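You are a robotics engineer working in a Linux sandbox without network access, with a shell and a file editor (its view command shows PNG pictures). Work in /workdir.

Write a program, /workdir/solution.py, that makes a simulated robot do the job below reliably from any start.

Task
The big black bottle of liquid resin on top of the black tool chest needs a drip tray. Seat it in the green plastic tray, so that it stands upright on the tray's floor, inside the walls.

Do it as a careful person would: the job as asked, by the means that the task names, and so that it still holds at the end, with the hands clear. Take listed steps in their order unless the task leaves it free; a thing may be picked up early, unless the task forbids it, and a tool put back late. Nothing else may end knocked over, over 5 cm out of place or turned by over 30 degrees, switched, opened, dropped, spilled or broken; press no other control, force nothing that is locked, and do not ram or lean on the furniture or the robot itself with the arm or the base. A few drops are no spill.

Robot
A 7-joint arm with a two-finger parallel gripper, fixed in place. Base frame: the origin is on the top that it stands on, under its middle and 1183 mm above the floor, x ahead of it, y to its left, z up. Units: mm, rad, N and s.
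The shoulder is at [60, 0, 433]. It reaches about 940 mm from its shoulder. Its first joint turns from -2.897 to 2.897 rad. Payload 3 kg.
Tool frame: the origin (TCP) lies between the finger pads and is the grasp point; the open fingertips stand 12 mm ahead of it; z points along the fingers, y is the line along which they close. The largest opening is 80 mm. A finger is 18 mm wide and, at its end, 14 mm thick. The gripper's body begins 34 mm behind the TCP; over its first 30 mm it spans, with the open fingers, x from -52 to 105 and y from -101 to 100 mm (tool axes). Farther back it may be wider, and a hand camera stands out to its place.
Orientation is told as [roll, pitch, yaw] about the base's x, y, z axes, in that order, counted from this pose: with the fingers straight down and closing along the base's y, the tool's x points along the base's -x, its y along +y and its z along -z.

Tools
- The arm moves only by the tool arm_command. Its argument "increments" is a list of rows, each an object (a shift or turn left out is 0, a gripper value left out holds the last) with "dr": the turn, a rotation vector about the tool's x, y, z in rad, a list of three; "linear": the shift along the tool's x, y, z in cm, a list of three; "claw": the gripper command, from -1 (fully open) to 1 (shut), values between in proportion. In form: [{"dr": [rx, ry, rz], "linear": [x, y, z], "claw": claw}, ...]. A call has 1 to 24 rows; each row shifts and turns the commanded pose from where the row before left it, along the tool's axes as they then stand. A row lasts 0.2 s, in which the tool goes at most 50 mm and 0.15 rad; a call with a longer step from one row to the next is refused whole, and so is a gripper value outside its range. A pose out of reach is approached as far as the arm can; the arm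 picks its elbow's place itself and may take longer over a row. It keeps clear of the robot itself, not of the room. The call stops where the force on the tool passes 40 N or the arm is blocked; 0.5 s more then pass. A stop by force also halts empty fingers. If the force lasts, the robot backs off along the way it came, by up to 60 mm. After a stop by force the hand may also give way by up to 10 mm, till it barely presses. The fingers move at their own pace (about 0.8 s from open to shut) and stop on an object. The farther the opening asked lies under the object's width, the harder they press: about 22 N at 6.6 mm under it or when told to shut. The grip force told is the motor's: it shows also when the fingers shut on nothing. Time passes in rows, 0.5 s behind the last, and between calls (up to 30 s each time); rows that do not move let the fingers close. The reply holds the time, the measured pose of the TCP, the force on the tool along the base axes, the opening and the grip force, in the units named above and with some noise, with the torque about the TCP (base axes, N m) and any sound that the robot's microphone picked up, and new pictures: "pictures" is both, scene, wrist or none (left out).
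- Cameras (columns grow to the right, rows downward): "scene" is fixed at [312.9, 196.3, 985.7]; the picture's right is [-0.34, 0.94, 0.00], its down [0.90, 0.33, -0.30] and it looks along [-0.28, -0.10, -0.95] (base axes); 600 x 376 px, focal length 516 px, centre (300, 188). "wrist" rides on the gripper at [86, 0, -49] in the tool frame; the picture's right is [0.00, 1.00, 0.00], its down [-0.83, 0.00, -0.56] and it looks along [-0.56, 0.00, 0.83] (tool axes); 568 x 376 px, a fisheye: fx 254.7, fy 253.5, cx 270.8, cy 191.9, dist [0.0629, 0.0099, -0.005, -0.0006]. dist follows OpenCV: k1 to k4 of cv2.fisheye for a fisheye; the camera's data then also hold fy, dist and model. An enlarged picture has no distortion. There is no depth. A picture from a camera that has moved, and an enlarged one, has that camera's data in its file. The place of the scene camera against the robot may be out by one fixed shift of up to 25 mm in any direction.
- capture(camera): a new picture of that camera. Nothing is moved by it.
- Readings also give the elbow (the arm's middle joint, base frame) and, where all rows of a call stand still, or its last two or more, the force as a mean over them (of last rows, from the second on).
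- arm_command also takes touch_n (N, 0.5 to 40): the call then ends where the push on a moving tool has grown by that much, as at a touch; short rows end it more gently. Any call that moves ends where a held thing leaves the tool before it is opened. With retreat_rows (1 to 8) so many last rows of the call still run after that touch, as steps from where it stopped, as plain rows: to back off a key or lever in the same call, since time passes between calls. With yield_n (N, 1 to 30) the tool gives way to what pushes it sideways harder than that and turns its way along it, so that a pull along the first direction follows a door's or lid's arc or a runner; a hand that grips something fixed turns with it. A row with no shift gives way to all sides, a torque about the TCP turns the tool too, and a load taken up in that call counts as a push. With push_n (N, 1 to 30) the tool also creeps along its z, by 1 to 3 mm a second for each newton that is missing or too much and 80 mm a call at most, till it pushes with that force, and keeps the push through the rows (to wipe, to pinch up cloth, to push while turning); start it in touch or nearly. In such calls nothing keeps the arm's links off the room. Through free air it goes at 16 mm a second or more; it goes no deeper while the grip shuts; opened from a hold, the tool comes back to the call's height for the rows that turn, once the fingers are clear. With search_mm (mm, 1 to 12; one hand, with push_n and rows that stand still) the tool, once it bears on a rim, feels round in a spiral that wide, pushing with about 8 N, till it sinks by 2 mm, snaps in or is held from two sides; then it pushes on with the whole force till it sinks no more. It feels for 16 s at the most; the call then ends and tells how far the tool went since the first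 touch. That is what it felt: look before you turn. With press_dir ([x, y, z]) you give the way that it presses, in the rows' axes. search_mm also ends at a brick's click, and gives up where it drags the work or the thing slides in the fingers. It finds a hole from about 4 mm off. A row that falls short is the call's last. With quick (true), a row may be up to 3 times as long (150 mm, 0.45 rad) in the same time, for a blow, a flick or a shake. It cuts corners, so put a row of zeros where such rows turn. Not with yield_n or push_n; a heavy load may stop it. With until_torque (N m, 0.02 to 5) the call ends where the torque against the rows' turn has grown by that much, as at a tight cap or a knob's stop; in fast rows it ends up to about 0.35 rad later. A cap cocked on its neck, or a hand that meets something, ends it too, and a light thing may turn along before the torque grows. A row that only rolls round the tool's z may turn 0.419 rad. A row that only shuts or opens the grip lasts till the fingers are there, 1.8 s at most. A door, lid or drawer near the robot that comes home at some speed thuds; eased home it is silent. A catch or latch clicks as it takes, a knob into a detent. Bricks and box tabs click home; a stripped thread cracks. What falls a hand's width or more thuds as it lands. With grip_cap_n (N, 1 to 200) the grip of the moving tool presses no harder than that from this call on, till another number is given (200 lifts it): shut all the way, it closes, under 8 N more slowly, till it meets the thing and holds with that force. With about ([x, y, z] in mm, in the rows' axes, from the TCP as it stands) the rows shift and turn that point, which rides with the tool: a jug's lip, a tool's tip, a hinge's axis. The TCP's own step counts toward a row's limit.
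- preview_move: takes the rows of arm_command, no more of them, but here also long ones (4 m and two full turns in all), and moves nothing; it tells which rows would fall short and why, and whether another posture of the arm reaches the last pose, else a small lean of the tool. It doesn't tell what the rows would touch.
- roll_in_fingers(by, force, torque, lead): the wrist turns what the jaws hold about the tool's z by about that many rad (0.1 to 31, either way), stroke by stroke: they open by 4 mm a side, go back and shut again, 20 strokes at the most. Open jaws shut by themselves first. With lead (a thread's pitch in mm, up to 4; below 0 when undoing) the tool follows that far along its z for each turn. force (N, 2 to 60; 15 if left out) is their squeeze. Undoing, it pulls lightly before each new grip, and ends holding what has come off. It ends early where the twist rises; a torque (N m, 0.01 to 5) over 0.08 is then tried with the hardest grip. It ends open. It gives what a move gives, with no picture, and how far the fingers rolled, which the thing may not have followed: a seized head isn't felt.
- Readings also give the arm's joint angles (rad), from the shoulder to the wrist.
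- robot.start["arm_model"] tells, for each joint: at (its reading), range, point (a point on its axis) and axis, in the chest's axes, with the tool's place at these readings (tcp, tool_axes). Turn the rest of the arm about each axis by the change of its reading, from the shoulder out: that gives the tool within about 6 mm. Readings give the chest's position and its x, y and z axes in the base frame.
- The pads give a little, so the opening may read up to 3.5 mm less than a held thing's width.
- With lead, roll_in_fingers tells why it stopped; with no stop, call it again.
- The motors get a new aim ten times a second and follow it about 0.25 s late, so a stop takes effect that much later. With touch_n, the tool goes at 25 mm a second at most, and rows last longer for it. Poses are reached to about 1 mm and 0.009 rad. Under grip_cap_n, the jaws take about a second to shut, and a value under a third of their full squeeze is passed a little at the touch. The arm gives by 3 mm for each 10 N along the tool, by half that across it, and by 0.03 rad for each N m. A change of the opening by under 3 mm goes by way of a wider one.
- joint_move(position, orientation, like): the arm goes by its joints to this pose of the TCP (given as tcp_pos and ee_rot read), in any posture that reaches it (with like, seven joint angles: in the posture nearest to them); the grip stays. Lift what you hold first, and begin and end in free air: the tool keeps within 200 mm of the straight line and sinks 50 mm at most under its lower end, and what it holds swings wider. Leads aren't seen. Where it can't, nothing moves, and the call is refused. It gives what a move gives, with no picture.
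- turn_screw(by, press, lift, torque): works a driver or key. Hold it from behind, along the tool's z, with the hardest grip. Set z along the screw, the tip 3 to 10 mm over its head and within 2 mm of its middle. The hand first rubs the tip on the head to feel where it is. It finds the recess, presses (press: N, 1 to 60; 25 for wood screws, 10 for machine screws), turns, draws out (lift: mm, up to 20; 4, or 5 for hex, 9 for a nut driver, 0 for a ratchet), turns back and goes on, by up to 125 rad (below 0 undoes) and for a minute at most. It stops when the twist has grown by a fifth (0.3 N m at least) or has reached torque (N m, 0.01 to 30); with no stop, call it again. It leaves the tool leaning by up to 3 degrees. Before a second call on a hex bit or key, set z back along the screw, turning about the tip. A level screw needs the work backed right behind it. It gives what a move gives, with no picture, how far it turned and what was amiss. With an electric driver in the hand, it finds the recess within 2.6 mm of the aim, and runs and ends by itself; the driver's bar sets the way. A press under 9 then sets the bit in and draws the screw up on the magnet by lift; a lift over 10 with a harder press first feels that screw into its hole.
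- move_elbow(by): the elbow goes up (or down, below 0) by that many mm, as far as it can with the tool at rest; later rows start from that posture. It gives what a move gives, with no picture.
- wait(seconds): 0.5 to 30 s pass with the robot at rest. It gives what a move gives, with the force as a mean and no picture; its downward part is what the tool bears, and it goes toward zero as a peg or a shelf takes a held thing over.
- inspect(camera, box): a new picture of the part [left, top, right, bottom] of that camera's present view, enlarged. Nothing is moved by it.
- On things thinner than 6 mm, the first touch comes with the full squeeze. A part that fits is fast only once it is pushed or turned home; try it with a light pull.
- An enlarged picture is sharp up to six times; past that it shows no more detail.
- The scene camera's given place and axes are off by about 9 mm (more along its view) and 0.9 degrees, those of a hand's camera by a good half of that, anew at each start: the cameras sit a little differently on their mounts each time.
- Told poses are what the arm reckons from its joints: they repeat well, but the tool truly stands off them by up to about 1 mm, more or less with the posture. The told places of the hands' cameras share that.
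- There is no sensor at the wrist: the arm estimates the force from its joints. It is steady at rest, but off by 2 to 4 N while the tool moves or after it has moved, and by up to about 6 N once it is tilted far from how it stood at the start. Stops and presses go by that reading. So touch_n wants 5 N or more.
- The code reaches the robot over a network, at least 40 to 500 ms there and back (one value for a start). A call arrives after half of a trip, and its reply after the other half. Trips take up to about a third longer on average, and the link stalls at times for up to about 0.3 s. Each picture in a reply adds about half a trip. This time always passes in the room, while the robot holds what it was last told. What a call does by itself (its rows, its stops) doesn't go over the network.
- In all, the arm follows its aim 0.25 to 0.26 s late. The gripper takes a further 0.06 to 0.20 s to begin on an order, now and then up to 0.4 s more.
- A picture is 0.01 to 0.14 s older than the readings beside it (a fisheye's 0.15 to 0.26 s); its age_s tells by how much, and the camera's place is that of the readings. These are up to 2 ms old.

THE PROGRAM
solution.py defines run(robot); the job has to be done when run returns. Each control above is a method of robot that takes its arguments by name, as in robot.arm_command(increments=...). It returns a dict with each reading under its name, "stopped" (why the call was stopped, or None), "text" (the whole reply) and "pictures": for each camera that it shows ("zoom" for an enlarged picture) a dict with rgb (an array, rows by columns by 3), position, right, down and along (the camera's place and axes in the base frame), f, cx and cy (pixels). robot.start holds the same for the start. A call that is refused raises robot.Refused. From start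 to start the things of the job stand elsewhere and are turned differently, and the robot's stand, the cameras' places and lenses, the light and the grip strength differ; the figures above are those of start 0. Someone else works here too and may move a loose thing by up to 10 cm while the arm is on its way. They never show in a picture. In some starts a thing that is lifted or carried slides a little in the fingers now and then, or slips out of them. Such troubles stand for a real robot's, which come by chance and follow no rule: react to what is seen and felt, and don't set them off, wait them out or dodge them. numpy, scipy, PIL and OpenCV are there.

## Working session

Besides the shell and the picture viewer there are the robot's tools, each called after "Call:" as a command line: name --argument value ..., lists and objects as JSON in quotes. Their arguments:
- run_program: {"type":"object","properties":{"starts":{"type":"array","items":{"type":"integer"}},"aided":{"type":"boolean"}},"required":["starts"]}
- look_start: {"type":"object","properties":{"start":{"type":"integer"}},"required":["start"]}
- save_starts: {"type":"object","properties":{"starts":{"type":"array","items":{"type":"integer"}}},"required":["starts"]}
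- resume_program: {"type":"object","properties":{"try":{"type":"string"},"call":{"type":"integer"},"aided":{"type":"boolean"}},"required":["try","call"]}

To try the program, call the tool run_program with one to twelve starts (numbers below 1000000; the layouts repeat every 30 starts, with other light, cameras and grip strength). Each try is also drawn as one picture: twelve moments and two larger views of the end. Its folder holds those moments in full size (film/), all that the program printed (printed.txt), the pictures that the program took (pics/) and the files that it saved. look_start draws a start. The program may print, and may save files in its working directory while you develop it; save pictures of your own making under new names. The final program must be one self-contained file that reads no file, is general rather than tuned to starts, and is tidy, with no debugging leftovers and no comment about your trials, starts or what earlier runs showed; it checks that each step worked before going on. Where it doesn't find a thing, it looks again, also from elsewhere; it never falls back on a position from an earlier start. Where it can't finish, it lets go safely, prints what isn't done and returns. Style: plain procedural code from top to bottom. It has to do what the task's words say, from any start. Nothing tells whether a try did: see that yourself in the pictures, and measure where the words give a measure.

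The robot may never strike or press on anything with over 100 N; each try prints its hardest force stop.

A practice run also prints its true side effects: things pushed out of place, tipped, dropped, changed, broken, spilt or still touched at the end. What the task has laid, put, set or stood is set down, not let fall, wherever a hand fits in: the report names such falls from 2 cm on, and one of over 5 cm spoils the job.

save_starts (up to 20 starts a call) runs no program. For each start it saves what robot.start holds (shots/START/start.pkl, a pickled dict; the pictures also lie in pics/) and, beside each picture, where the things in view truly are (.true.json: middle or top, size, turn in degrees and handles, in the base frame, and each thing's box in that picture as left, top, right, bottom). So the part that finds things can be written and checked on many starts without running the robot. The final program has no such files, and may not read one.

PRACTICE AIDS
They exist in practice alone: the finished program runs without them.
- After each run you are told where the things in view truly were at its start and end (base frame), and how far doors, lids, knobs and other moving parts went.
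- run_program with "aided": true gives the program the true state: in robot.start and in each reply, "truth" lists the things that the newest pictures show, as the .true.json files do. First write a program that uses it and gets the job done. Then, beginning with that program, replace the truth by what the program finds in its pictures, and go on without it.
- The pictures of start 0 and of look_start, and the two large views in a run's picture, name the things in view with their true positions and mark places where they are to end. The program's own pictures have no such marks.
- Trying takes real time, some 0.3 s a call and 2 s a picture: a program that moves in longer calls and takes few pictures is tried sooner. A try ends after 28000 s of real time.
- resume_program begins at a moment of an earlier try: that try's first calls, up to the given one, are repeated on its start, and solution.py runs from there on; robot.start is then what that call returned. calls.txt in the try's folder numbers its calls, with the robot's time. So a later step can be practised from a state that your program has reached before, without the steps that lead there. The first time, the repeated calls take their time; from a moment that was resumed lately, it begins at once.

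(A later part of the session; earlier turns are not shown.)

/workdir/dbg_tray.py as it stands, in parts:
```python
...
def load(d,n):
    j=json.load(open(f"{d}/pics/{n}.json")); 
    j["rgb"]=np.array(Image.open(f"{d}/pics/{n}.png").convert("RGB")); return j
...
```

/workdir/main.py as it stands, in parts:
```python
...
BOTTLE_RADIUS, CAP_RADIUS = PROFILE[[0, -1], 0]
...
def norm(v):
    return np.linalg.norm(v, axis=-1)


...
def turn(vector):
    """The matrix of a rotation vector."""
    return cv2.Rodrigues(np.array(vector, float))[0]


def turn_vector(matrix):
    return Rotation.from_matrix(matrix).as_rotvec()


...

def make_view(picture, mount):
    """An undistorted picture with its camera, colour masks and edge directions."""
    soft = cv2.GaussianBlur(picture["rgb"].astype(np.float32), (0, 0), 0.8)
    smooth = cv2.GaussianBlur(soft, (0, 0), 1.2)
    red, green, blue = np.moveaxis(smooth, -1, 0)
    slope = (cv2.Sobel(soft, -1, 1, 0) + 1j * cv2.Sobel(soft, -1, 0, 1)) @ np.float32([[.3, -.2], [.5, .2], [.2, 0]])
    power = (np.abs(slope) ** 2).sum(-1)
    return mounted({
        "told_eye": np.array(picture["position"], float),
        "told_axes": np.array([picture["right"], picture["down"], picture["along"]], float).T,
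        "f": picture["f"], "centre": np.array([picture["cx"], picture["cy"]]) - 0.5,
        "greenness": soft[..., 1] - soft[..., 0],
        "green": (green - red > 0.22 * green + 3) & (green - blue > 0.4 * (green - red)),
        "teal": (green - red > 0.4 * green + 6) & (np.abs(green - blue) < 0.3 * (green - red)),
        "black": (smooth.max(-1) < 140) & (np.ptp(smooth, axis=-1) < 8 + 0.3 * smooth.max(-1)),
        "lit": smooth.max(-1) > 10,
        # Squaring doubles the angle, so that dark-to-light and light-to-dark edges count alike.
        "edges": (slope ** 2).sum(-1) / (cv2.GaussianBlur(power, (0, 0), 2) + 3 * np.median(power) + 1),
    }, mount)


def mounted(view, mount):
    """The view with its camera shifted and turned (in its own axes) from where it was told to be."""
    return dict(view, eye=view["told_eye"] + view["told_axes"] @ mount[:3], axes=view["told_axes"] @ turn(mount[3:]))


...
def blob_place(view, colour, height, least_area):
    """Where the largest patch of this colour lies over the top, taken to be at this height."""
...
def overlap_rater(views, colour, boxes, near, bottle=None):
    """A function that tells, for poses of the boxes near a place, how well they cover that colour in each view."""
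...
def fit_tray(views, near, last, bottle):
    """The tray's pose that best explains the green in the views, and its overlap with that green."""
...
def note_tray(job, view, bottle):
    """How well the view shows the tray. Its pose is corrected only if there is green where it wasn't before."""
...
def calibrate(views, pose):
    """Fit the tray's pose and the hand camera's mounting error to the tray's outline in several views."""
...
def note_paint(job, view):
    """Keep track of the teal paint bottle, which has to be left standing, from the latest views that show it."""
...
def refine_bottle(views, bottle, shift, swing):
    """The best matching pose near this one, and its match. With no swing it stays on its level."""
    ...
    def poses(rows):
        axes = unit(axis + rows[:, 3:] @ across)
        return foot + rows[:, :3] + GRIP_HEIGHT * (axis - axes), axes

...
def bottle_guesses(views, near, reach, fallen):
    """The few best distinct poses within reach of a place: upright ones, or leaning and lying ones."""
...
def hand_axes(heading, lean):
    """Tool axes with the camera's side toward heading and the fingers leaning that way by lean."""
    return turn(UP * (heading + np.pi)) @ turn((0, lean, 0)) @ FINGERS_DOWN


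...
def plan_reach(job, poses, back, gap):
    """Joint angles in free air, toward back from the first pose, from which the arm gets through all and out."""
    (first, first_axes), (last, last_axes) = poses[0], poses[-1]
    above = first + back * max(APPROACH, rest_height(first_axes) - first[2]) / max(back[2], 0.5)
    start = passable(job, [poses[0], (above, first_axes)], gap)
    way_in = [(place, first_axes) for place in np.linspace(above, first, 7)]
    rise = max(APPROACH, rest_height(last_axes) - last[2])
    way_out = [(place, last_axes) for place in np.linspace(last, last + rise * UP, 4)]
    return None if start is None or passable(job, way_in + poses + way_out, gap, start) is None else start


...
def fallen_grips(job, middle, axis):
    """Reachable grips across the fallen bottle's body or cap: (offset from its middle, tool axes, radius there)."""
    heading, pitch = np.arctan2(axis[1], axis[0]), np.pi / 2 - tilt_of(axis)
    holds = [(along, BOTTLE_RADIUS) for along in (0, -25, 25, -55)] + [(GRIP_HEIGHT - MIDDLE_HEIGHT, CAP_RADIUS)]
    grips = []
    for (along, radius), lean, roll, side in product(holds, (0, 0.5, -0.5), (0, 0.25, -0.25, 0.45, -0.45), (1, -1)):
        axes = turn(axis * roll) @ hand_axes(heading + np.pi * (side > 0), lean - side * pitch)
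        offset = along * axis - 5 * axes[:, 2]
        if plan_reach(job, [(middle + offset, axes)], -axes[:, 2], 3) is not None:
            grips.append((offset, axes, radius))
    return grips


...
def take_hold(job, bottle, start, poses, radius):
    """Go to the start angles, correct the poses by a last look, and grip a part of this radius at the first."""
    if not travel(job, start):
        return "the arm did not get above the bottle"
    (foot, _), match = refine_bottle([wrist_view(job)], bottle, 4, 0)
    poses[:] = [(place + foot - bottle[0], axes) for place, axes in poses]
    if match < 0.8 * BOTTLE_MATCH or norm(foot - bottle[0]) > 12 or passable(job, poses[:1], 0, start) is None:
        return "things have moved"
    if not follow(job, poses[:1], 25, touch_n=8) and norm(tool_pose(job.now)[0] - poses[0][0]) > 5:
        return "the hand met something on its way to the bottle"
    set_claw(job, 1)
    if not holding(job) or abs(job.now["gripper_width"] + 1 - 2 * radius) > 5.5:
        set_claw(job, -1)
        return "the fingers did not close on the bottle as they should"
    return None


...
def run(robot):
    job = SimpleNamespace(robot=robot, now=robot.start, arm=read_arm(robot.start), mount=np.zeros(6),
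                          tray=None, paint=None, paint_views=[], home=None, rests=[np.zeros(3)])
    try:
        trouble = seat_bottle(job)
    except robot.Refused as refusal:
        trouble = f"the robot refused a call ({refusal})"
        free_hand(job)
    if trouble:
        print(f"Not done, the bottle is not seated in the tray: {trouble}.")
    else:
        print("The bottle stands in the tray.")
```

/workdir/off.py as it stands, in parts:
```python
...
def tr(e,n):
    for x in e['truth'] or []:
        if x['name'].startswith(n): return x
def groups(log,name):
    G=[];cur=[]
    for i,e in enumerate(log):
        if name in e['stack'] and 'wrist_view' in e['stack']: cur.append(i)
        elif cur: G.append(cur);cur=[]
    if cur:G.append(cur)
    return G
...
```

View /workdir/dbg.png

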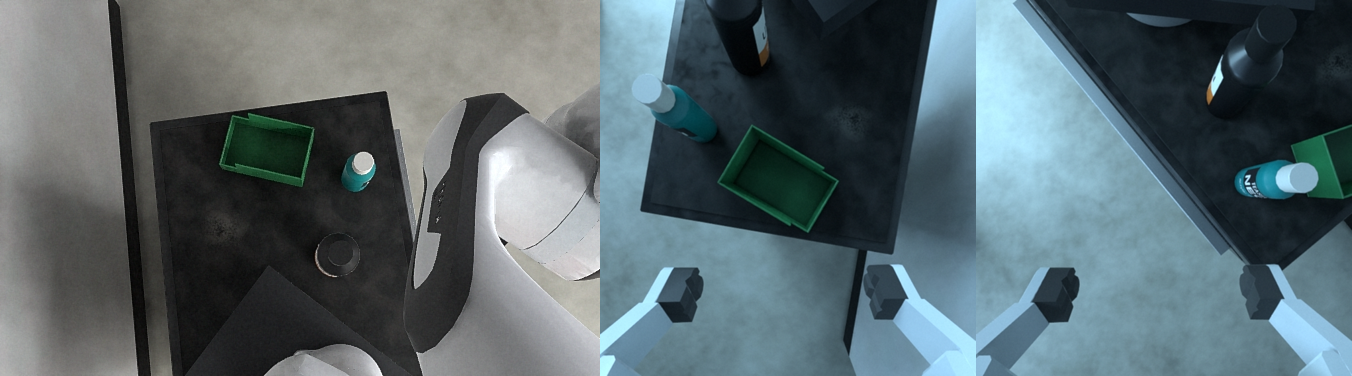

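View /workdir/runs/025_start337/film.png

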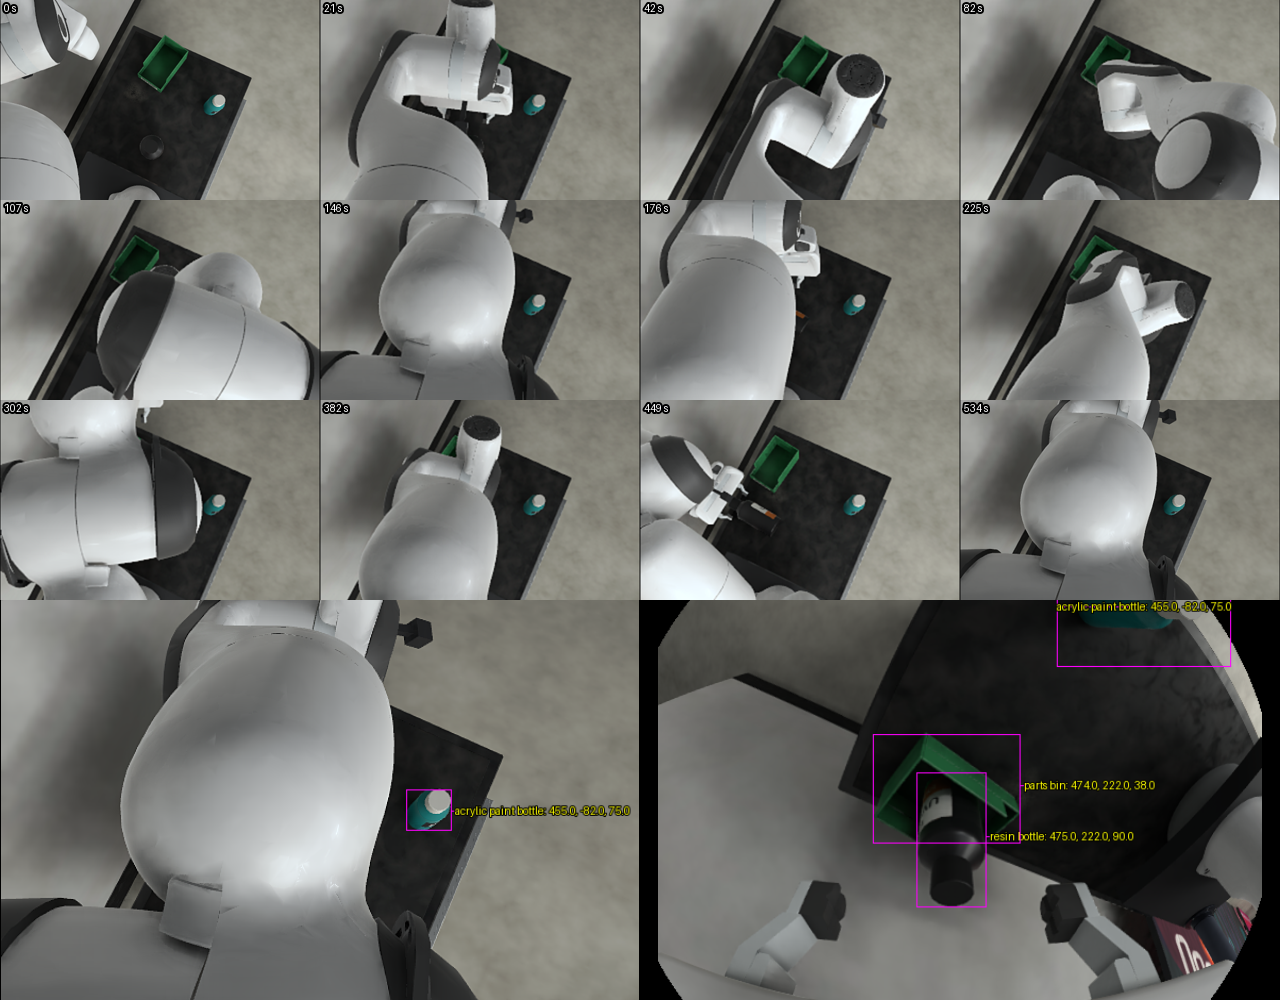

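```bash
cd /workdir && cp main.py main_v7.py && python3 - <<'E'
s=open('main.py').read()
s=s.replace('''def make_view(picture, mount):
    """An undistorted picture with its camera, colour masks and edge directions."""
    soft = cv2.GaussianBlur(picture["rgb"].astype(np.float32), (0, 0), 0.8)
''','''def balanced(image):
    """The image without its colour cast, which shows in the many grey things of the room."""
    pixels = image[::4, ::4].reshape(-1, 3)
    pixels = pixels[(pixels.min(1) > 10) & (pixels.max(1) < 235)]
    return image / np.median(pixels / pixels.mean(1, keepdims=True), axis=0) if len(pixels) else image


def make_view(picture, mount):
    """An undistorted picture with its camera, colour masks and edge directions."""
    soft = balanced(cv2.GaussianBlur(picture["rgb"].astype(np.float32), (0, 0), 0.8))
''')
open('main.py','w').write(s)
E
cat > stress.py <<'E'
import pickle,glob,sys,importlib,numpy as np,cv2
from types import SimpleNamespace
M=importlib.import_module(sys.argv[1])
from off import tr,groups
np.set_printoptions(precision=2,suppress=True,linewidth=200)
rng=np.random.default_rng(1)
def alter(p,kind):
    a=p['rgb'].astype(np.float32)
    if kind=='cyan': a*=(0.7,1,1.15)
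    if kind=='warm': a*=(1.3,1,.75)
    if kind=='green': a*=(.82,1,.82)
    if kind=='pink': a*=(1.2,1,1.2)
    if kind=='dark': a=255*(a/255)**1.25*.75+rng.normal(0,1.2,a.shape)
    if kind=='bright': a=255*(a*1.8/255)**.8
    if kind=='blur': a=cv2.GaussianBlur(a,(0,0),1.3)+rng.normal(0,4,a.shape)
    return dict(p,rgb=np.clip(a+.5,0,255).astype(np.uint8))
for d in sys.argv[3:]:
  log=pickle.load(open(d+'/log.pkl','rb'))
  for kind in sys.argv[2].split(','):
    g=groups(log,'measure_tray')[0][:3]; t=np.array(tr(log[g[0]],'parts')['centre'])
    views=[M.make_view(alter(log[i]['pic'],kind),np.zeros(6)) for i in g]
    near=M.blob_place(views[0],'green',35,1500)
    if near is None: print(d,kind,'NO BLOB'); continue
    pose,mount=M.calibrate(views,M.fit_tray(views,near,None,None)[0])
    m=M.overlap_rater([M.mounted(v,mount) for v in views],'green',M.TRAY,pose)([pose])[0]
    bad=m.min()<.55 or m.mean()<.75
    out='tray %.1f %s'%(M.norm(pose[:2]-t[:2]),m)
    job=SimpleNamespace(tray=pose,paint=None,paint_views=[])
    def V(i):
        v=M.make_view(alter(log[i]['pic'],kind),mount); M.note_paint(job,v); return v
    for v in views: M.note_paint(job,v)
    g=groups(log,'measure_bottle')[0][:2]; c=np.array(tr(log[g[0]],'resin')['centre']); vs=[V(i) for i in g]
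    gs=M.bottle_guesses(vs,c+20,220,False)
    if gs:
        b,m=M.refine_bottle(vs,gs[0][0],3,.06); e=M.norm((b[0]+88*b[1]-c)[:2]); out+=' bottle %.1f %.2f'%(e,m); bad|=m<.42 or e>8
    else: bad=True
    i=groups(log,'pick_up')[0][0]; b,m=M.refine_bottle([V(i)],(c*(1,1,0),M.UP),4,0); e=M.norm((b[0]-c)[:2]); out+=' pick %.1f %.2f'%(e,m); bad|=m<.336 or e>6
    pt=[tr(e,'acryl') for e in log if tr(e,'acryl')]
    out+=' paint %s'%('-' if job.paint is None or not pt else '%.0f'%M.norm(job.paint[:2]-pt[0]['centre'][:2]))
    i=groups(log,'bring_over_tray')[-1][-1]; v=V(i); c=np.array(tr(log[i],'resin')['centre'])
    b,m=M.refine_bottle([v],(np.array(log[i]['now']['tcp_pos'])-158*M.UP,M.UP),4,.1); e=M.norm((b[0]+88*b[1]-c)[:2]); mt=M.note_tray(job,v,b)
    out+=' held %.1f %.2f over %.2f %.1f'%(e,m,mt,M.norm(job.tray[:2]-pose[:2])); bad|=mt<.5 or e>6
    print(d[5:],kind,out,'BAD'*int(bad),flush=True)
E
K=none,cyan,warm,green,pink,dark,bright,blur
(OMP_NUM_THREADS=1 timeout 560 python3 stress.py main $K runs/025_start217 runs/025_start315 runs/025_start318 runs/025_start407 runs/014_start41 > s1.txt 2>&1 &
OMP_NUM_THREADS=1 timeout 560 python3 stress.py main $K runs/025_start329 runs/025_start386 runs/025_start332 runs/013_start34 runs/013_start59 > s2.txt 2>&1; wait); cat s1.txt s2.txt; cat plantest.py
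```

```text
025_start217 none tray 1.0 [0.95 0.88 0.97] bottle 2.0 0.64 pick 1.2 0.61 paint 3 held 0.7 0.59 over 0.94 0.0 
025_start217 cyan tray 1.0 [0.95 0.88 0.98] bottle 2.1 0.65 pick 0.9 0.62 paint 4 held 0.7 0.59 over 0.94 0.0 
025_start217 warm tray 1.0 [0.95 0.88 0.98] bottle 1.8 0.65 pick 0.9 0.61 paint 3 held 0.9 0.59 over 0.94 0.0 
025_start217 green tray 1.0 [0.95 0.87 0.98] bottle 2.1 0.65 pick 1.0 0.62 paint 4 held 0.9 0.59 over 0.94 0.0 
025_start217 pink tray 1.0 [0.95 0.89 0.97] bottle 2.0 0.65 pick 0.9 0.62 paint 3 held 0.8 0.59 over 0.93 0.0 
025_start217 dark tray 1.1 [0.95 0.88 0.97] bottle 2.6 0.60 pick 1.4 0.57 paint 5 held 0.5 0.57 over 0.93 0.0 
025_start217 bright tray 0.9 [0.92 0.9  0.97] bottle 2.5 0.68 pick 1.5 0.65 paint 2 held 0.5 0.61 over 0.78 0.0 
025_start217 blur tray 1.1 [0.93 0.85 0.97] bottle 2.5 0.57 pick 1.4 0.51 paint 3 held 0.5 0.57 over 0.93 0.0 
025_start315 none tray 1.5 [0.93 0.91 0.85] bottle 1.3 0.71 pick 0.7 0.62 paint 8 held 1.0 0.66 over 0.81 0.0 
025_start315 cyan tray 1.5 [0.94 0.91 0.85] bottle 1.9 0.72 pick 1.0 0.62 paint 10 held 0.9 0.65 over 0.80 0.0 
025_start315 warm tray 1.5 [0.93 0.91 0.85] bottle 1.5 0.72 pick 1.0 0.62 paint 11 held 1.0 0.65 over 0.81 0.0 
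025_start315 green tray 1.5 [0.94 0.91 0.85] bottle 1.5 0.72 pick 1.0 0.62 paint 10 held 1.0 0.65 over 0.80 0.0 
025_start315 pink tray 1.5 [0.93 0.91 0.84] bottle 1.2 0.72 pick 0.6 0.63 paint 11 held 1.0 0.65 over 0.81 0.0 
025_start315 dark tray 1.7 [0.94 0.93 0.85] bottle 1.9 0.66 pick 0.5 0.60 paint 15 held 0.7 0.64 over 0.79 0.0 
025_start315 bright tray 1.4 [0.94 0.87 0.85] bottle 1.3 0.75 pick 1.0 0.65 paint 17 held 1.0 0.66 over 0.83 0.0 
025_start315 blur tray 1.7 [0.92 0.88 0.85] bottle 1.5 0.59 pick 1.2 0.54 paint - held 1.0 0.62 over 0.78 0.0 
025_start318 none tray 0.8 [0.97 0.94 0.97] bottle 0.5 0.70 pick 1.3 0.63 paint 3 held 2.0 0.71 over 0.97 0.0 
025_start318 cyan tray 0.8 [0.97 0.94 0.97] bottle 1.9 0.71 pick 1.3 0.62 paint 3 held 2.4 0.71 over 0.97 0.0 
025_start318 warm tray 0.8 [0.97 0.94 0.97] bottle 1.6 0.71 pick 1.3 0.63 paint 3 held 2.1 0.73 over 0.97 0.0 
025_start318 green tray 0.8 [0.97 0.94 0.97] bottle 1.7 0.71 pick 1.3 0.63 paint 2 held 2.0 0.72 over 0.97 0.0 
025_start318 pink tray 0.8 [0.97 0.94 0.96] bottle 1.6 0.71 pick 1.3 0.63 paint 3 held 2.3 0.73 over 0.97 0.0 
025_start318 dark tray 0.9 [0.96 0.95 0.97] bottle 1.5 0.67 pick 1.4 0.57 paint 3 held 1.7 0.70 over 0.96 0.0 
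025_start318 bright tray 0.8 [0.96 0.94 0.97] bottle 1.1 0.72 pick 1.6 0.64 paint 2 held 2.0 0.74 over 0.98 0.0 
025_start318 blur tray 1.0 [0.96 0.95 0.96] bottle 1.8 0.56 pick 1.6 0.44 paint 3 held 1.5 0.68 over 0.96 0.0 
025_start407 none tray 1.6 [0.97 0.98 0.98] bottle 1.3 0.70 pick 1.3 0.61 paint 2 held 1.0 0.74 over 0.97 0.0 
025_start407 cyan tray 1.6 [0.97 0.98 0.98] bottle 1.0 0.70 pick 1.3 0.61 paint 2 held 1.3 0.74 over 0.97 0.0 
025_start407 warm tray 1.6 [0.97 0.98 0.98] bottle 0.9 0.70 pick 1.3 0.61 paint 2 held 1.3 0.75 over 0.97 0.0 
025_start407 green tray 1.6 [0.97 0.98 0.98] bottle 1.3 0.70 pick 1.3 0.61 paint 2 held 1.2 0.74 over 0.97 0.0 
025_start407 pink tray 1.6 [0.97 0.98 0.98] bottle 0.9 0.70 pick 1.3 0.61 paint 2 held 1.1 0.74 over 0.97 0.0 
025_start407 dark tray 1.6 [0.97 0.99 0.98] bottle 1.1 0.67 pick 0.9 0.57 paint 1 held 1.1 0.71 over 0.96 0.0 
025_start407 bright tray 1.6 [0.96 0.98 0.97] bottle 1.3 0.73 pick 1.3 0.63 paint 5 held 0.8 0.73 over 0.98 0.0 
025_start407 blur tray 1.7 [0.96 0.98 0.98] bottle 0.9 0.56 pick 1.7 0.45 paint 2 held 1.2 0.68 over 0.96 0.0 
014_start41 none tray 0.7 [0.98 0.95 0.98] bottle 1.0 0.71 pick 1.1 0.70 paint 0 held 0.7 0.66 over 0.92 0.0 
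014_start41 cyan tray 0.7 [0.98 0.95 0.98] bottle 1.4 0.71 pick 1.1 0.70 paint 1 held 0.7 0.67 over 0.92 0.0 
014_start41 warm tray 0.7 [0.98 0.95 0.98] bottle 1.0 0.71 pick 1.1 0.70 paint 0 held 0.6 0.67 over 0.92 0.0 
014_start41 green tray 0.7 [0.98 0.95 0.98] bottle 0.9 0.71 pick 1.1 0.70 paint 1 held 0.4 0.67 over 0.92 0.0 
014_start41 pink tray 0.7 [0.98 0.95 0.98] bottle 1.1 0.71 pick 1.1 0.70 paint 0 held 0.7 0.67 over 0.92 0.0 
014_start41 dark tray 0.9 [0.98 0.96 0.98] bottle 0.8 0.67 pick 1.4 0.67 paint 1 held 0.7 0.67 over 0.92 0.0 
014_start41 bright tray 0.6 [0.98 0.94 0.98] bottle 0.8 0.74 pick 0.7 0.70 paint 3 held 0.5 0.67 over 0.93 0.0 
014_start41 blur tray 0.6 [0.98 0.95 0.98] bottle 1.0 0.55 pick 0.8 0.55 paint 2 held 0.9 0.62 over 0.90 0.0 
025_start329 none tray 1.9 [0.96 0.97 0.98] bottle 2.0 0.75 pick 1.8 0.57 paint 5 held 2.8 0.59 over 0.95 0.0 
025_start329 cyan tray 1.9 [0.97 0.97 0.98] bottle 1.6 0.76 pick 1.7 0.57 paint 5 held 2.8 0.60 over 0.96 0.0 
025_start329 warm tray 1.9 [0.96 0.97 0.98] bottle 1.7 0.76 pick 1.8 0.58 paint 5 held 2.8 0.60 over 0.95 0.0 
025_start329 green tray 1.9 [0.97 0.97 0.98] bottle 1.7 0.76 pick 1.4 0.57 paint 5 held 2.8 0.59 over 0.96 0.0 
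025_start329 pink tray 1.9 [0.96 0.97 0.98] bottle 2.0 0.76 pick 1.7 0.58 paint 5 held 2.8 0.60 over 0.95 0.0 
025_start329 dark tray 1.9 [0.97 0.97 0.98] bottle 1.5 0.71 pick 1.6 0.54 paint 4 held 2.9 0.58 over 0.95 0.0 
025_start329 bright tray 1.8 [0.96 0.96 0.98] bottle 1.6 0.82 pick 1.4 0.63 paint 5 held 2.6 0.61 over 0.96 0.0 
025_start329 blur tray 2.0 [0.96 0.96 0.98] bottle 2.3 0.65 pick 1.4 0.53 paint 5 held 2.3 0.51 over 0.94 0.0 
025_start386 none tray 1.7 [0.97 0.95 0.98] bottle 2.3 0.66 pick 1.0 0.64 paint 5 held 1.9 0.67 over 0.95 0.0 
025_start386 cyan tray 1.7 [0.97 0.94 0.98] bottle 2.4 0.66 pick 1.0 0.64 paint 5 held 2.0 0.67 over 0.95 0.0 
025_start386 warm tray 1.7 [0.97 0.95 0.97] bottle 1.8 0.67 pick 1.0 0.65 paint 5 held 1.9 0.67 over 0.94 0.0 
025_start386 green tray 1.7 [0.97 0.94 0.98] bottle 2.2 0.67 pick 1.0 0.65 paint 5 held 1.9 0.67 over 0.95 0.0 
025_start386 pink tray 1.7 [0.96 0.95 0.97] bottle 1.7 0.67 pick 1.0 0.65 paint 5 held 1.7 0.67 over 0.94 0.0 
025_start386 dark tray 1.8 [0.97 0.88 0.98] bottle 2.3 0.60 pick 1.0 0.59 paint 5 held 1.9 0.64 over 0.94 0.0 
025_start386 bright tray 1.6 [0.96 0.95 0.97] bottle 2.3 0.70 pick 1.5 0.68 paint 5 held 2.0 0.68 over 0.94 0.0 
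025_start386 blur tray 1.9 [0.96 0.92 0.97] bottle 2.6 0.48 pick 1.3 0.50 paint 5 held 2.3 0.63 over 0.92 0.0 
025_start332 none tray 1.1 [0.98 0.98 0.98] bottle 1.1 0.62 pick 1.5 0.58 paint 4 held 2.0 0.60 over 0.96 0.0 
025_start332 cyan tray 1.1 [0.98 0.98 0.98] bottle 1.1 0.62 pick 1.5 0.58 paint 4 held 2.3 0.61 over 0.96 0.0 
025_start332 warm tray 1.1 [0.98 0.98 0.98] bottle 1.3 0.63 pick 1.5 0.59 paint 4 held 2.1 0.61 over 0.96 0.0 
025_start332 green tray 1.1 [0.98 0.98 0.98] bottle 1.1 0.62 pick 1.4 0.58 paint 4 held 2.0 0.61 over 0.96 0.0 
025_start332 pink tray 1.1 [0.97 0.98 0.98] bottle 1.1 0.63 pick 1.5 0.58 paint 4 held 2.2 0.61 over 0.96 0.0 
025_start332 dark tray 1.1 [0.97 0.99 0.98] bottle 0.9 0.58 pick 1.4 0.53 paint 3 held 2.1 0.61 over 0.96 0.0 
025_start332 bright tray 1.0 [0.98 0.98 0.98] bottle 1.9 0.69 pick 1.7 0.61 paint 6 held 2.2 0.63 over 0.96 0.0 
025_start332 blur tray 0.9 [0.97 0.98 0.97] bottle 2.2 0.50 pick 1.5 0.49 paint 4 held 1.7 0.60 over 0.95 0.0 
013_start34 none tray 1.2 [0.97 0.96 0.94] bottle 3.8 0.77 pick 1.5 0.71 paint 1 held 3.1 0.66 over 0.95 0.0 
013_start34 cyan tray 1.2 [0.97 0.96 0.94] bottle 3.6 0.77 pick 1.5 0.72 paint 1 held 3.0 0.66 over 0.96 0.0 
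013_start34 warm tray 1.2 [0.97 0.96 0.94] bottle 3.7 0.77 pick 1.4 0.72 paint 1 held 2.9 0.66 over 0.95 0.0 
013_start34 green tray 1.2 [0.97 0.96 0.92] bottle 3.4 0.77 pick 1.6 0.72 paint 1 held 3.4 0.66 over 0.95 0.0 
013_start34 pink tray 1.2 [0.97 0.96 0.95] bottle 0.8 0.76 pick 1.5 0.72 paint 1 held 3.4 0.66 over 0.95 0.0 
013_start34 dark tray 1.1 [0.97 0.96 0.9 ] bottle 3.7 0.75 pick 1.3 0.68 paint 1 held 3.3 0.66 over 0.96 0.0 
013_start34 bright tray 1.2 [0.97 0.95 0.93] bottle 1.2 0.79 pick 1.5 0.75 paint 3 held 3.5 0.67 over 0.95 0.0 
013_start34 blur tray 1.3 [0.96 0.95 0.93] bottle 3.5 0.66 pick 0.9 0.61 paint 3 held 3.2 0.63 over 0.95 0.0 
013_start59 none tray 0.9 [0.97 0.97 0.98] bottle 2.2 0.78 pick 3.1 0.61 paint 7 held 2.8 0.65 over 0.95 0.0 
013_start59 cyan tray 0.9 [0.97 0.97 0.98] bottle 2.3 0.78 pick 3.0 0.62 paint 7 held 3.0 0.66 over 0.95 0.0 
013_start59 warm tray 0.9 [0.97 0.97 0.98] bottle 2.2 0.78 pick 3.0 0.62 paint 7 held 2.9 0.66 over 0.95 0.0 
013_start59 green tray 0.9 [0.97 0.97 0.98] bottle 2.5 0.77 pick 3.2 0.61 paint 8 held 2.9 0.65 over 0.96 0.0 
013_start59 pink tray 0.9 [0.96 0.97 0.98] bottle 2.2 0.78 pick 3.0 0.62 paint 7 held 2.8 0.65 over 0.95 0.0 
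013_start59 dark tray 0.9 [0.96 0.98 0.98] bottle 2.2 0.74 pick 3.2 0.58 paint 8 held 3.0 0.65 over 0.96 0.0 
013_start59 bright tray 1.1 [0.97 0.96 0.98] bottle 2.5 0.81 pick 3.1 0.66 paint 7 held 3.1 0.66 over 0.96 0.0 
013_start59 blur tray 1.1 [0.96 0.97 0.97] bottle 1.4 0.61 pick 3.4 0.56 paint 6 held 2.6 0.56 over 0.94 0.0 
from main import *;import pickle,json,time,glob
from geo import load,ortho
np.set_printoptions(precision=2,suppress=True,linewidth=170)
def mk(i):
    d=load(i);T={}
    for f in glob.glob(f'shots/{i}/pics/*.true.json'): T.update({x['name']:x for x in json.load(open(f))['things']})
    b=np.array(T['resin bottle']['centre'])*[1,1,0];p=T.get('acrylic paint bottle')
    job=SimpleNamespace(now=d,arm=read_arm(d),mount=np.zeros(6),tray=np.r_[T['parts bin']['centre'][:2],np.radians(T['parts bin']['yaw'])],paint=p and np.array(p['centre'])*(1,1,0),home=b,rests=[np.zeros(3)]+list(rings((b,UP),PROFILE[:1])))
    return d,job,b
px=lambda P:np.int32(np.c_[P[:,0]+800,800-P[:,1]]/5)
if __name__=='__main__':
  L=[]
  for i in range(30):
    d,job,b=mk(i);t=time.time()
    p=plan_pick(job,b);t=time.time()-t
    w=carry_ways(job,b+45*UP,tray_spots(job));axes=p[1][0][1]
    poses=plan_carry(job,w,axes,-158*UP@axes,p[0],15) or plan_carry(job,w,axes,-158*UP@axes,p[0],2)
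    F=np.array([q[0] for q in poses])-158*UP
    j2=SimpleNamespace(paint=None);note_paint(j2,make_view(d['pictures']['scene'],np.zeros(6)))
    print(i,'paint',job.paint,j2.paint,round(np.arccos(-axes[2,2]),2),F[:,2].round().astype(int),'%.1fs'%t)
    im=ortho(d['pictures']['scene'],0,800,5)
    for a,c in zip(F,F[1:]): cv2.polylines(im,[px(np.array([a,c]))],False,(0,255,255) if c[2]<50 else (255,0,255),2)
    cv2.putText(im,str(i),(5,25),0,.8,(0,0,255),2);L.append(im)
  cv2.imwrite('/tmp/o.png',np.vstack([np.hstack(L[j:j+6]) for j in range(0,30,6)]))
```

```bash
cd /workdir && for f in t.py t2.py t3.py drill.py drill2.py drill3.py; do echo "== $f"; cat $f; done; grep -h "^take_hold\|^shift_into_open" runs/0*/trace.txt | grep -A1 "36.00 ->" | sed -E 's/^(take_hold +\([^)]*\)) \[[^]]*\] \((\([^)]*\)).*36.00 ->/\1 \2 ->/' | grep take_hold | cut -c1-220
```

```text
== t.py
from t3 import *
from itertools import islice
for i,f,a in [(29,(230,145),(1,.08)),(11,(312.4,208.1),(-.16,.99)),(2,(197,-212),(-.9,-.43)),(14,(146,258),(-.95,-.3))]:
    d,job,b=mk(i)
    if job.paint is None: job.paint=np.r_[PAINTS[i],0.]
    foot,axis=bt=(np.r_[f,36.],unit(np.r_[a,0.]));job.rests+=[p for p in rings(bt,PROFILE[:2]) if p[2]<6]
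    middle, heading, pitch = foot + MIDDLE_HEIGHT * axis, np.arctan2(axis[1], axis[0]), 0
    grips=[]
    for along, lean, roll, side in product((0, -25, 25, -55), (0, 0.5, -0.5), (0, 0.25, -0.25, 0.45, -0.45), (1, -1)):
        axes = turn(axis * roll) @ hand_axes(heading + np.pi * (side > 0), lean - side * pitch)
        offset = along * axis - 5 * axes[:, 2]
        if plan_reach(job, [(middle + offset, axes)], -axes[:, 2], 3) is not None: grips.append((offset,axes,(along,lean,roll,side)))
    print(i,job.tray,job.paint,fallen_gaps(job,*bt),len(grips),[g[2] for g in grips][:8])
    for goal,swing in islice(open_places(job,middle,heading),5):
        o=[]
        for lift in (4,45,90,120):
            shares = np.r_[0, np.linspace(0, 1, 14), 1]
            middles = middle + np.outer(shares, (goal - middle) * (1, 1, 0)) + lift * UP
            middles[0], middles[-1] = middle, goal
            turns = np.array([turn(UP * swing * s) for s in shares])
            o.append(int(fallen_gaps(job, middles - MIDDLE_HEIGHT * turns @ axis, turns @ axis).min()))
        print('  ',goal,swing,o,'goal grips',sum(passable(job,[(goal+turns[-1]@g[0],turns[-1]@g[1])],3) is not None for g in grips))
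== t2.py
from off import *
import time
from multiprocessing import Pool
def one(d):
    out=[]
    try: log=pickle.load(open(d+'/log.pkl','rb'))
    except Exception: return out
    for g in groups(log,'measure_bottle')[:4]:
        t=tr(log[g[0]],'resin')
        if not t: continue
        c=np.array(t['centre'])
        if c[2]<0: c=np.array(tr(log[g[0]],'parts')['centre'])
        views=[make_view(log[i]['pic'],log[i]['mount']) for i in g[:2]]
        res=None
        for fallen in (False,True):
            for b,_ in bottle_guesses(views,c,220,fallen)[:1]:
                b,m=refine_bottle(views,b,3,.06);res=(b,m)
            if res and res[1]>BOTTLE_MATCH: break
        out.append('%s %s tilt %s -> %s'%(d,t['centre'],t['tilt'],res and ('%.1f'%norm(res[0][0]+88*res[0][1]-c),'%.2f'%res[1],'low %.0f'%rings(res[0],PROFILE)[:,2].min())))
    return out
if __name__=='__main__':
  with Pool(4) as p:
    for o in p.imap(one,sorted(glob.glob(sys.argv[1]))): print('\n'.join(o))
== t3.py
from plantest import *
import main,sys
from multiprocessing import Pool
PAINTS={1:(614,286),2:(134,-320),4:(-20,-473),7:(455,-82),11:(544,216),14:(352,236),15:(239,-82),18:(214,-596),19:(540,353),20:(598,270),21:(439,300),22:(-132,-375),23:(436,303),26:(485,298)}
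def one(i):
    out=[];rnd=np.random.default_rng(i)
    cases={29:[(np.array([230,145,36.]),level(.08))],2:[(np.array([197,-212,36.]),level(np.arctan2(-.43,-.9)))]}.get(i,[])
    while len(out)<3:
        d,job,b=mk(i)
        if job.paint is None: job.paint=np.r_[PAINTS[i],0.]
        if cases: bt=cases.pop()
        else:
            p=b+(job.tray*(1,1,0)-b)*rnd.uniform(0,.8);ax=level(rnd.uniform(0,6.28))
            bt=(p+36*ax+36*UP+np.r_[rnd.normal(size=2)*30,0],ax)
            if fallen_gaps(job,*bt).min()<0 or overhang(job,bt[0]+75*ax)>70 or distance(bt[0]+75*ax+50*UP,STAND)<20: continue
        job.rests+=[p for p in rings(bt,PROFILE[:2]) if p[2]<6]
        t=time.time()
        r='R' if plan_righting(job,bt,12) or plan_righting(job,bt,2) else 'S' if plan_shift(job,bt) else 'FAIL'
        if r=='FAIL': r+=' %s %s places %d'%(bt[0],bt[1],len(list(open_places(job,bt[0]+75*bt[1],np.arctan2(bt[1][1],bt[1][0])))))
        out.append(r+' %.0fs'%(time.time()-t))
    return i,out
if __name__=='__main__':
  with Pool(2) as p:
    for i,o in p.imap(one,[2,4,5,11,14,20,21,23,27,29]): print(i,o,flush=True)
== drill.py

# ======== development drill: put the bottle into a fallen state once, to practise the recovery
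_bring = bring_over_tray; _done = []
def bring_over_tray(job):
    if _done: return _bring(job)
    _done.append(1)
    rnd = np.random.default_rng(int(abs(job.robot.start["pictures"]["scene"]["position"][0]) * 100) + _SEED)
    place, axes = tool_pose(job.now)
    poses = plan_carry(job, carry_ways(job, place - GRIP_HEIGHT * UP, tray_spots(job)), axes, -GRIP_HEIGHT * UP @ axes, np.array(job.now["joint angles"]), 2)
    low = sum(p[0][2] < 220 for p in poses)
    mode = rnd.choice(_MODES)
    if mode == "rim":
        k = min(low + int(rnd.integers(2, 5)), len(poses) - 2)
        follow(job, poses[:k + 1], 70); set_claw(job, -1)
    elif mode == "tip":
        follow(job, poses[:max(1, int(low * rnd.uniform(.4, 1)))], 70); go_to_height(job, GRIP_HEIGHT, 40)
        place, axes = tool_pose(job.now); d = level(rnd.uniform(0, 6.28))
        if d @ level(polar(place)[1]) < -0.3 and polar(place)[0] < 330: d = -d
        rim = place * (1, 1, 0) + 36 * d
        R = [turn(np.cross(UP, d) * a) for a in (.2, .4, .65)]
        follow(job, [(rim + r @ (place - rim), r @ axes) for r in R], 60); set_claw(job, -1)
    job.robot.wait(seconds=2)
    return "drill " + mode
== drill2.py

# ======== development drill: make the program's belief about a thing wrong, as if someone had moved it
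_pick = pick_up; _done = []
def pick_up(job, bottle):
    if _done: return _pick(job, bottle)
    _done.append(1)
    rnd = np.random.default_rng(int(abs(job.robot.start["pictures"]["scene"]["position"][0]) * 100))
    mode = rnd.choice(["tray", "tray", "bottle"])
    for _ in range(100):
        d = level(rnd.uniform(0, 6.28)) * rnd.choice([12, 40, 70, 100, 100])
        if mode == "tray":
            t = job.tray + d + UP * rnd.uniform(-.3, .3)
            if standing_gap(t * (1, 1, 0), STAND) > 10 and standing_gap(bottle[0], [(t, TRAY, 0)]) > 10 and (job.paint is None or standing_gap(job.paint, [(t, TRAY, 0)]) > 10): job.tray = t; break
        elif standing_gap(bottle[0] + d, obstacles(job)) > 10: bottle = (bottle[0] + d, UP); break
    print("drill", mode, d)
    return _pick(job, bottle)
== drill3.py

# ======== development drill: lose the bottle over the tray, or hold it too high on the cap
_sd = set_down; _th = take_hold; _done = []
def _mode(job): return int(abs(job.robot.start["pictures"]["scene"]["position"][0]) * 10) % 3
def set_down(job):
    if _done or _mode(job) == 0: return _sd(job)
    _done.append(1)
    if _mode(job) == 1: go_to_height(job, 215, 25)
    set_claw(job, -1); return "drill drop %d" % _mode(job)
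def take_hold(job, bottle, start, poses, radius):
    if not _done and _mode(job) == 0:
        _done.append(1); poses[:] = [(p + 20 * UP, a) for p, a in poses]; print("drill high")
    return _th(job, bottle, start, poses, radius)
take_hold  ([276.2  168.98  35.42],[0.8  0.6  0.02]) ([333.67 214.11  42.11],z[ 0.02  0.01 -1.  ]) -> None [0.2s]
take_hold  ([ 317.86 -163.11   38.91],[-1.    0.07  0.  ]) ([ 241.28 -159.96   44.1 ],z[ 0.01  0.25 -0.97]) -> None [0.2s]
take_hold  ([   6.68 -375.89   34.25],[0.26 0.96 0.03]) ([  25.28 -301.66   41.  ],z[ 0.25 -0.04 -0.97]) -> None [0.2s]
take_hold  ([  93.35 -278.86   39.49],[-0.99 -0.16 -0.03]) ([  20.54 -293.47   41.8 ],z[-0.01  0.25 -0.97]) -> None [0.2s]
take_hold  ([  90.82 -283.15   40.68],[-0.99 -0.14 -0.02]) ([  17.64 -296.29   44.05],z[-0.02  0.25 -0.97]) -> None [0.3s]
take_hold  ([  89.94 -285.63   39.88],[-0.99 -0.15 -0.02]) ([  18.3  -298.84   43.32],z[-0.02  0.25 -0.97]) -> None [0.2s]
take_hold  ([  88.33 -297.05   40.49],[-0.99 -0.14 -0.03]) ([  15.43 -308.54   42.78],z[-0.    0.25 -0.97]) -> None [0.3s]
take_hold  ([  91.15 -289.01   40.93],[-0.99 -0.14 -0.05]) ([  18.18 -301.39   42.24],z[ 0.01  0.25 -0.97]) -> None [0.2s]
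take_hold  ([  89.89 -290.29   40.24],[-0.99 -0.13 -0.03]) ([  16.96 -301.28   43.13],z[-0.01  0.25 -0.97]) -> None [0.2s]
take_hold  ([  92.11 -290.51   40.06],[-0.99 -0.13 -0.02]) ([  20.34 -302.6    43.09],z[-0.01  0.25 -0.97]) -> None [0.2s]
take_hold  ([  87.09 -293.07   39.63],[-0.99 -0.12 -0.03]) ([  14.2  -303.86   42.25],z[-0.    0.25 -0.97]) -> None [0.2s]
take_hold  ([  91.45 -290.87   39.89],[-0.99 -0.12 -0.03]) ([  17.3  -302.15   42.77],z[-0.01  0.25 -0.97]) -> None [0.2s]
take_hold  ([  89.6  -292.78   39.98],[-0.99 -0.12 -0.04]) ([  16.27 -303.12   42.08],z[ 0.01  0.25 -0.97]) -> None [0.2s]
take_hold  ([363.71 154.03  38.7 ],[ 0.72  0.69 -0.01]) ([419.46 206.66  42.9 ],z[-0.01 -0.01 -1.  ]) -> None [0.3s]
take_hold  ([264.44 141.75 111.76],[-0.54  0.84 -0.08]) ([226.6  204.83 110.88],z[-0.17 -0.2  -0.97]) -> the fingers did not close on the bottle as they should [0.1s]
take_hold  ([268.32 143.41 113.89],[-0.53  0.85 -0.07]) ([231.27 207.38 113.18],z[-0.17 -0.19 -0.97]) -> the fingers did not close on the bottle as they should [0.1s]
take_hold  ([  82.91 -323.35   38.71],[ 0.43  0.9  -0.01]) ([ 115.23 -254.6    43.13],z[-0.23  0.1  -0.97]) -> None [0.3s]
take_hold  ([  96.26 -301.52   37.02],[ 1.    0.01 -0.01]) ([ 171.44 -301.13   40.89],z[-0.01 -0.   -1.  ]) -> None [0.2s]
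take_hold  ([325.65 110.4   34.87],[-0.96  0.27  0.02]) ([256.33 130.32  41.07],z[-0.08 -0.23 -0.97]) -> None [0.2s]
take_hold  ([  10.62 -343.97   35.83],[0.41 0.91 0.01]) ([  41.68 -276.22   41.78],z[-0.22  0.12 -0.97]) -> None [0.1s]
take_hold  ([ 246.21 -351.96   64.19],[ 0.8  -0.34  0.5 ]) ([ 304.2  -377.15  106.07],z[ 0.46 -0.2  -0.87]) -> None [0.2s]
take_hold  ([368.7   55.51  34.6 ],[ 0.87 -0.5   0.02]) ([409.95  30.76  40.51],z[ 0.14  0.2  -0.97]) -> None [0.2s]
take_hold  ([319.54  34.69  30.32],[0.08 1.   0.05]) ([326.06 109.72  38.47],z[ 0.18 -0.45 -0.87]) -> the hand met something on its way to the bottle [0.2s]
take_hold  ([319.09  34.63  30.2 ],[0.09 1.   0.05]) ([327.17 107.24  37.78],z[-0.17  0.53 -0.83]) -> the hand met something on its way to the bottle [0.2s]
take_hold  ([319.6   34.16  33.54],[0.08 1.   0.03]) ([327.05 107.1   39.64],z[-0.18  0.52 -0.84]) -> the hand met something on its way to the bottle [0.2s]
take_hold  ([319.14  34.37  32.74],[0.09 1.   0.03]) ([327.38 107.43  39.02],z[-0.17  0.52 -0.84]) -> the hand met something on its way to the bottle [0.2s]
take_hold  ([319.99  33.96  39.13],[ 0.08  1.   -0.02]) ([327.73 111.68  42.71],z[-0.25  0.   -0.97]) -> None [0.2s]
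```

```bash
cd /workdir && (OMP_NUM_THREADS=1 timeout 250 python3 t3.py > c_old.txt 2>&1); cp main.py main_v8.py && python3 - <<'E'
s=open('main.py').read()
def rep(a,b):
    global s
    assert s.count(a)==1,a
    s=s.replace(a,b)
rep('''    for (along, radius), lean, roll, side in product(holds, (0, 0.5, -0.5), (0, 0.25, -0.25, 0.45, -0.45), (1, -1)):
        axes = turn(axis * roll) @ hand_axes(heading + np.pi * (side > 0), lean - side * pitch)
        offset = along * axis - 5 * axes[:, 2]
''','''    for way, (along, radius), roll, side in product((0, 1, -1), holds, (0, 0.25, -0.25, 0.45, -0.45), (1, -1)):
        # The thick body nearly reaches the gripper's palm, so the hand can lean only a little along it.
        lean = way * (0.2 if radius == BOTTLE_RADIUS else 0.5)
        axes = turn(axis * roll) @ hand_axes(heading + np.pi * (side > 0), lean - side * pitch)
        offset = along * axis - (8 if way else 5) * axes[:, 2]
''')
rep('''    (first, first_axes), (last, last_axes) = poses[0], poses[-1]
''','''    (first, first_axes), (last, last_axes) = poses[0], poses[-1]
    if any(norm(first - place) < 15 and norm(turn_vector(axes.T @ first_axes)) < 0.15 for place, axes in job.blocked):
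        return None
''')
rep('''        return "the hand met something on its way to the bottle"
''','''        job.blocked.append(poses[0])
        return "the hand met something on its way to the bottle"
''')
rep('''home=None, rests=[np.zeros(3)])''','''home=None, rests=[np.zeros(3)], blocked=[])''')
open('main.py','w').write(s)
E
sed -i 's/home=b,rests/home=b,blocked=[],rests/' plantest.py; OMP_NUM_THREADS=1 timeout 280 python3 t3.py > c_new.txt 2>&1; cat c_old.txt; echo; cat c_new.txt; awk 'length>120' main.py
```

```text
2 ['S 10s', 'FAIL [  99.37 -246.73   36.  ] [-0.3   0.95  0.  ] places 5 18s', 'S 9s']
4 ['FAIL [ 104.4  -132.81   36.  ] [-0.96 -0.27  0.  ] places 17 30s', 'R 1s', 'S 1s']
5 ['S 5s', 'R 3s', 'R 1s']
11 ['S 28s', 'R 2s', 'S 4s']
14 ['FAIL [ 87.65 232.72  36.  ] [-0.64  0.77  0.  ] places 11 37s', 'FAIL [146.26 258.04  36.  ] [-0.95 -0.3   0.  ] places 9 45s', 'FAIL [246.76 175.09  36.  ] [-0.9  -0.44  0.  ] places 11 76s']
20 ['S 11s', 'R 2s', 'R 3s']
21 ['S 4s', 'R 0s', 'S 5s']
23 ['S 10s', 'R 0s', 'S 11s']
27 ['R 8s', 'S 9s', 'S 6s']
29 ['S 10s', 'R 2s', 'R 0s']

2 ['S 10s', 'FAIL [  99.37 -246.73   36.  ] [-0.3   0.95  0.  ] places 5 18s', 'S 9s']
4 ['FAIL [ 104.4  -132.81   36.  ] [-0.96 -0.27  0.  ] places 17 31s', 'R 1s', 'S 1s']
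5 ['S 5s', 'R 3s', 'R 1s']
11 ['FAIL [274.22   6.83  36.  ] [-1.    0.01  0.  ] places 29 73s', 'R 2s', 'S 4s']
14 ['S 3s', 'FAIL [146.26 258.04  36.  ] [-0.95 -0.3   0.  ] places 9 47s', 'FAIL [246.76 175.09  36.  ] [-0.9  -0.44  0.  ] places 11 41s']
20 ['FAIL [299.48  34.94  36.  ] [-0.97  0.24  0.  ] places 35 48s', 'R 2s', 'R 3s']
21 ['S 4s', 'R 0s', 'S 9s']
23 ['S 27s', 'R 0s', 'S 4s']
27 ['R 8s', 'S 9s', 'S 7s']
29 ['S 10s', 'R 2s', 'R 0s']
```

```bash
cd /workdir && python3 - <<'E'
s=open('main.py').read()
def rep(a,b):
    global s
    assert s.count(a)==1,a
    s=s.replace(a,b)
rep('''    grips = []
    for way, (along, radius), roll, side in product((0, 1, -1), holds, (0, 0.25, -0.25, 0.45, -0.45), (1, -1)):
        # The thick body nearly reaches the gripper's palm, so the hand can lean only a little along it.
        lean = way * (0.2 if radius == BOTTLE_RADIUS else 0.5)
        axes = turn(axis * roll) @ hand_axes(heading + np.pi * (side > 0), lean - side * pitch)
        offset = along * axis - (8 if way else 5) * axes[:, 2]
''','''    slants = (0, 0.25, -0.25, 0.47, -0.47)
    grips = []
    for lean, (along, radius), roll, side in product(slants, holds, slants, (1, -1)):
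        axes = turn(axis * roll) @ hand_axes(heading + np.pi * (side > 0), lean - side * pitch)
        # The thick body nearly reaches the gripper's palm, so a hand that leans along it has to stay farther back.
        offset = along * axis - (5 + radius * abs(lean) * (radius == BOTTLE_RADIUS)) * axes[:, 2]
''')
open('main.py','w').write(s)
E
cat > drill4.py <<'E'

# ======== development drill: allow only the most leaning grips on the fallen bottle's body
_fg = fallen_grips
def fallen_grips(job, middle, axis):
    return [g for g in _fg(job, middle, axis) if abs(g[1][:, 2] @ axis) > 0.4 and g[2] > 30]
E
cat main.py harness.py drill4.py > solution.py; grep -n " 116.3 s\| 38.8 s" runs/025_start337/calls.txt;  awk 'length>120' main.py
```

```text
21:21 38.8 s arm_command
45:45 116.3 s arm_command
```

Call:
resume_program --try "runs/025_start337" --call 45 --aided true

```text
start 337: the program ran to its end; ended at 313 s after 78 calls; force stops 0; side effects: none; picture: runs/026_start337/film.png
truly, at the start (base frame, mm): resin bottle middle [243.0, 43.0, 88.0], turned 15.0 degrees; parts bin middle [517.0, 134.0, 38.0], turned -101.0 degrees
truly, at the end (base frame, mm): resin bottle middle [479.0, 222.0, 90.0], turned 135.0 degrees; parts bin middle [474.0, 222.0, 38.0], turned -99.0 degrees; acrylic paint bottle middle [455.0, -82.0, 75.0], turned 19.0 degrees
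truly, parts that move: tool chest sixth drawer slides from 0 (shut) to 360 (open) mm: 0 at the start, 0 to 0 on the way, 0 at the end
Not yet: the bottle doesn't stand in the tray
Not yet: the bottle doesn't stand in the tray
The bottle stands in the tray.
```

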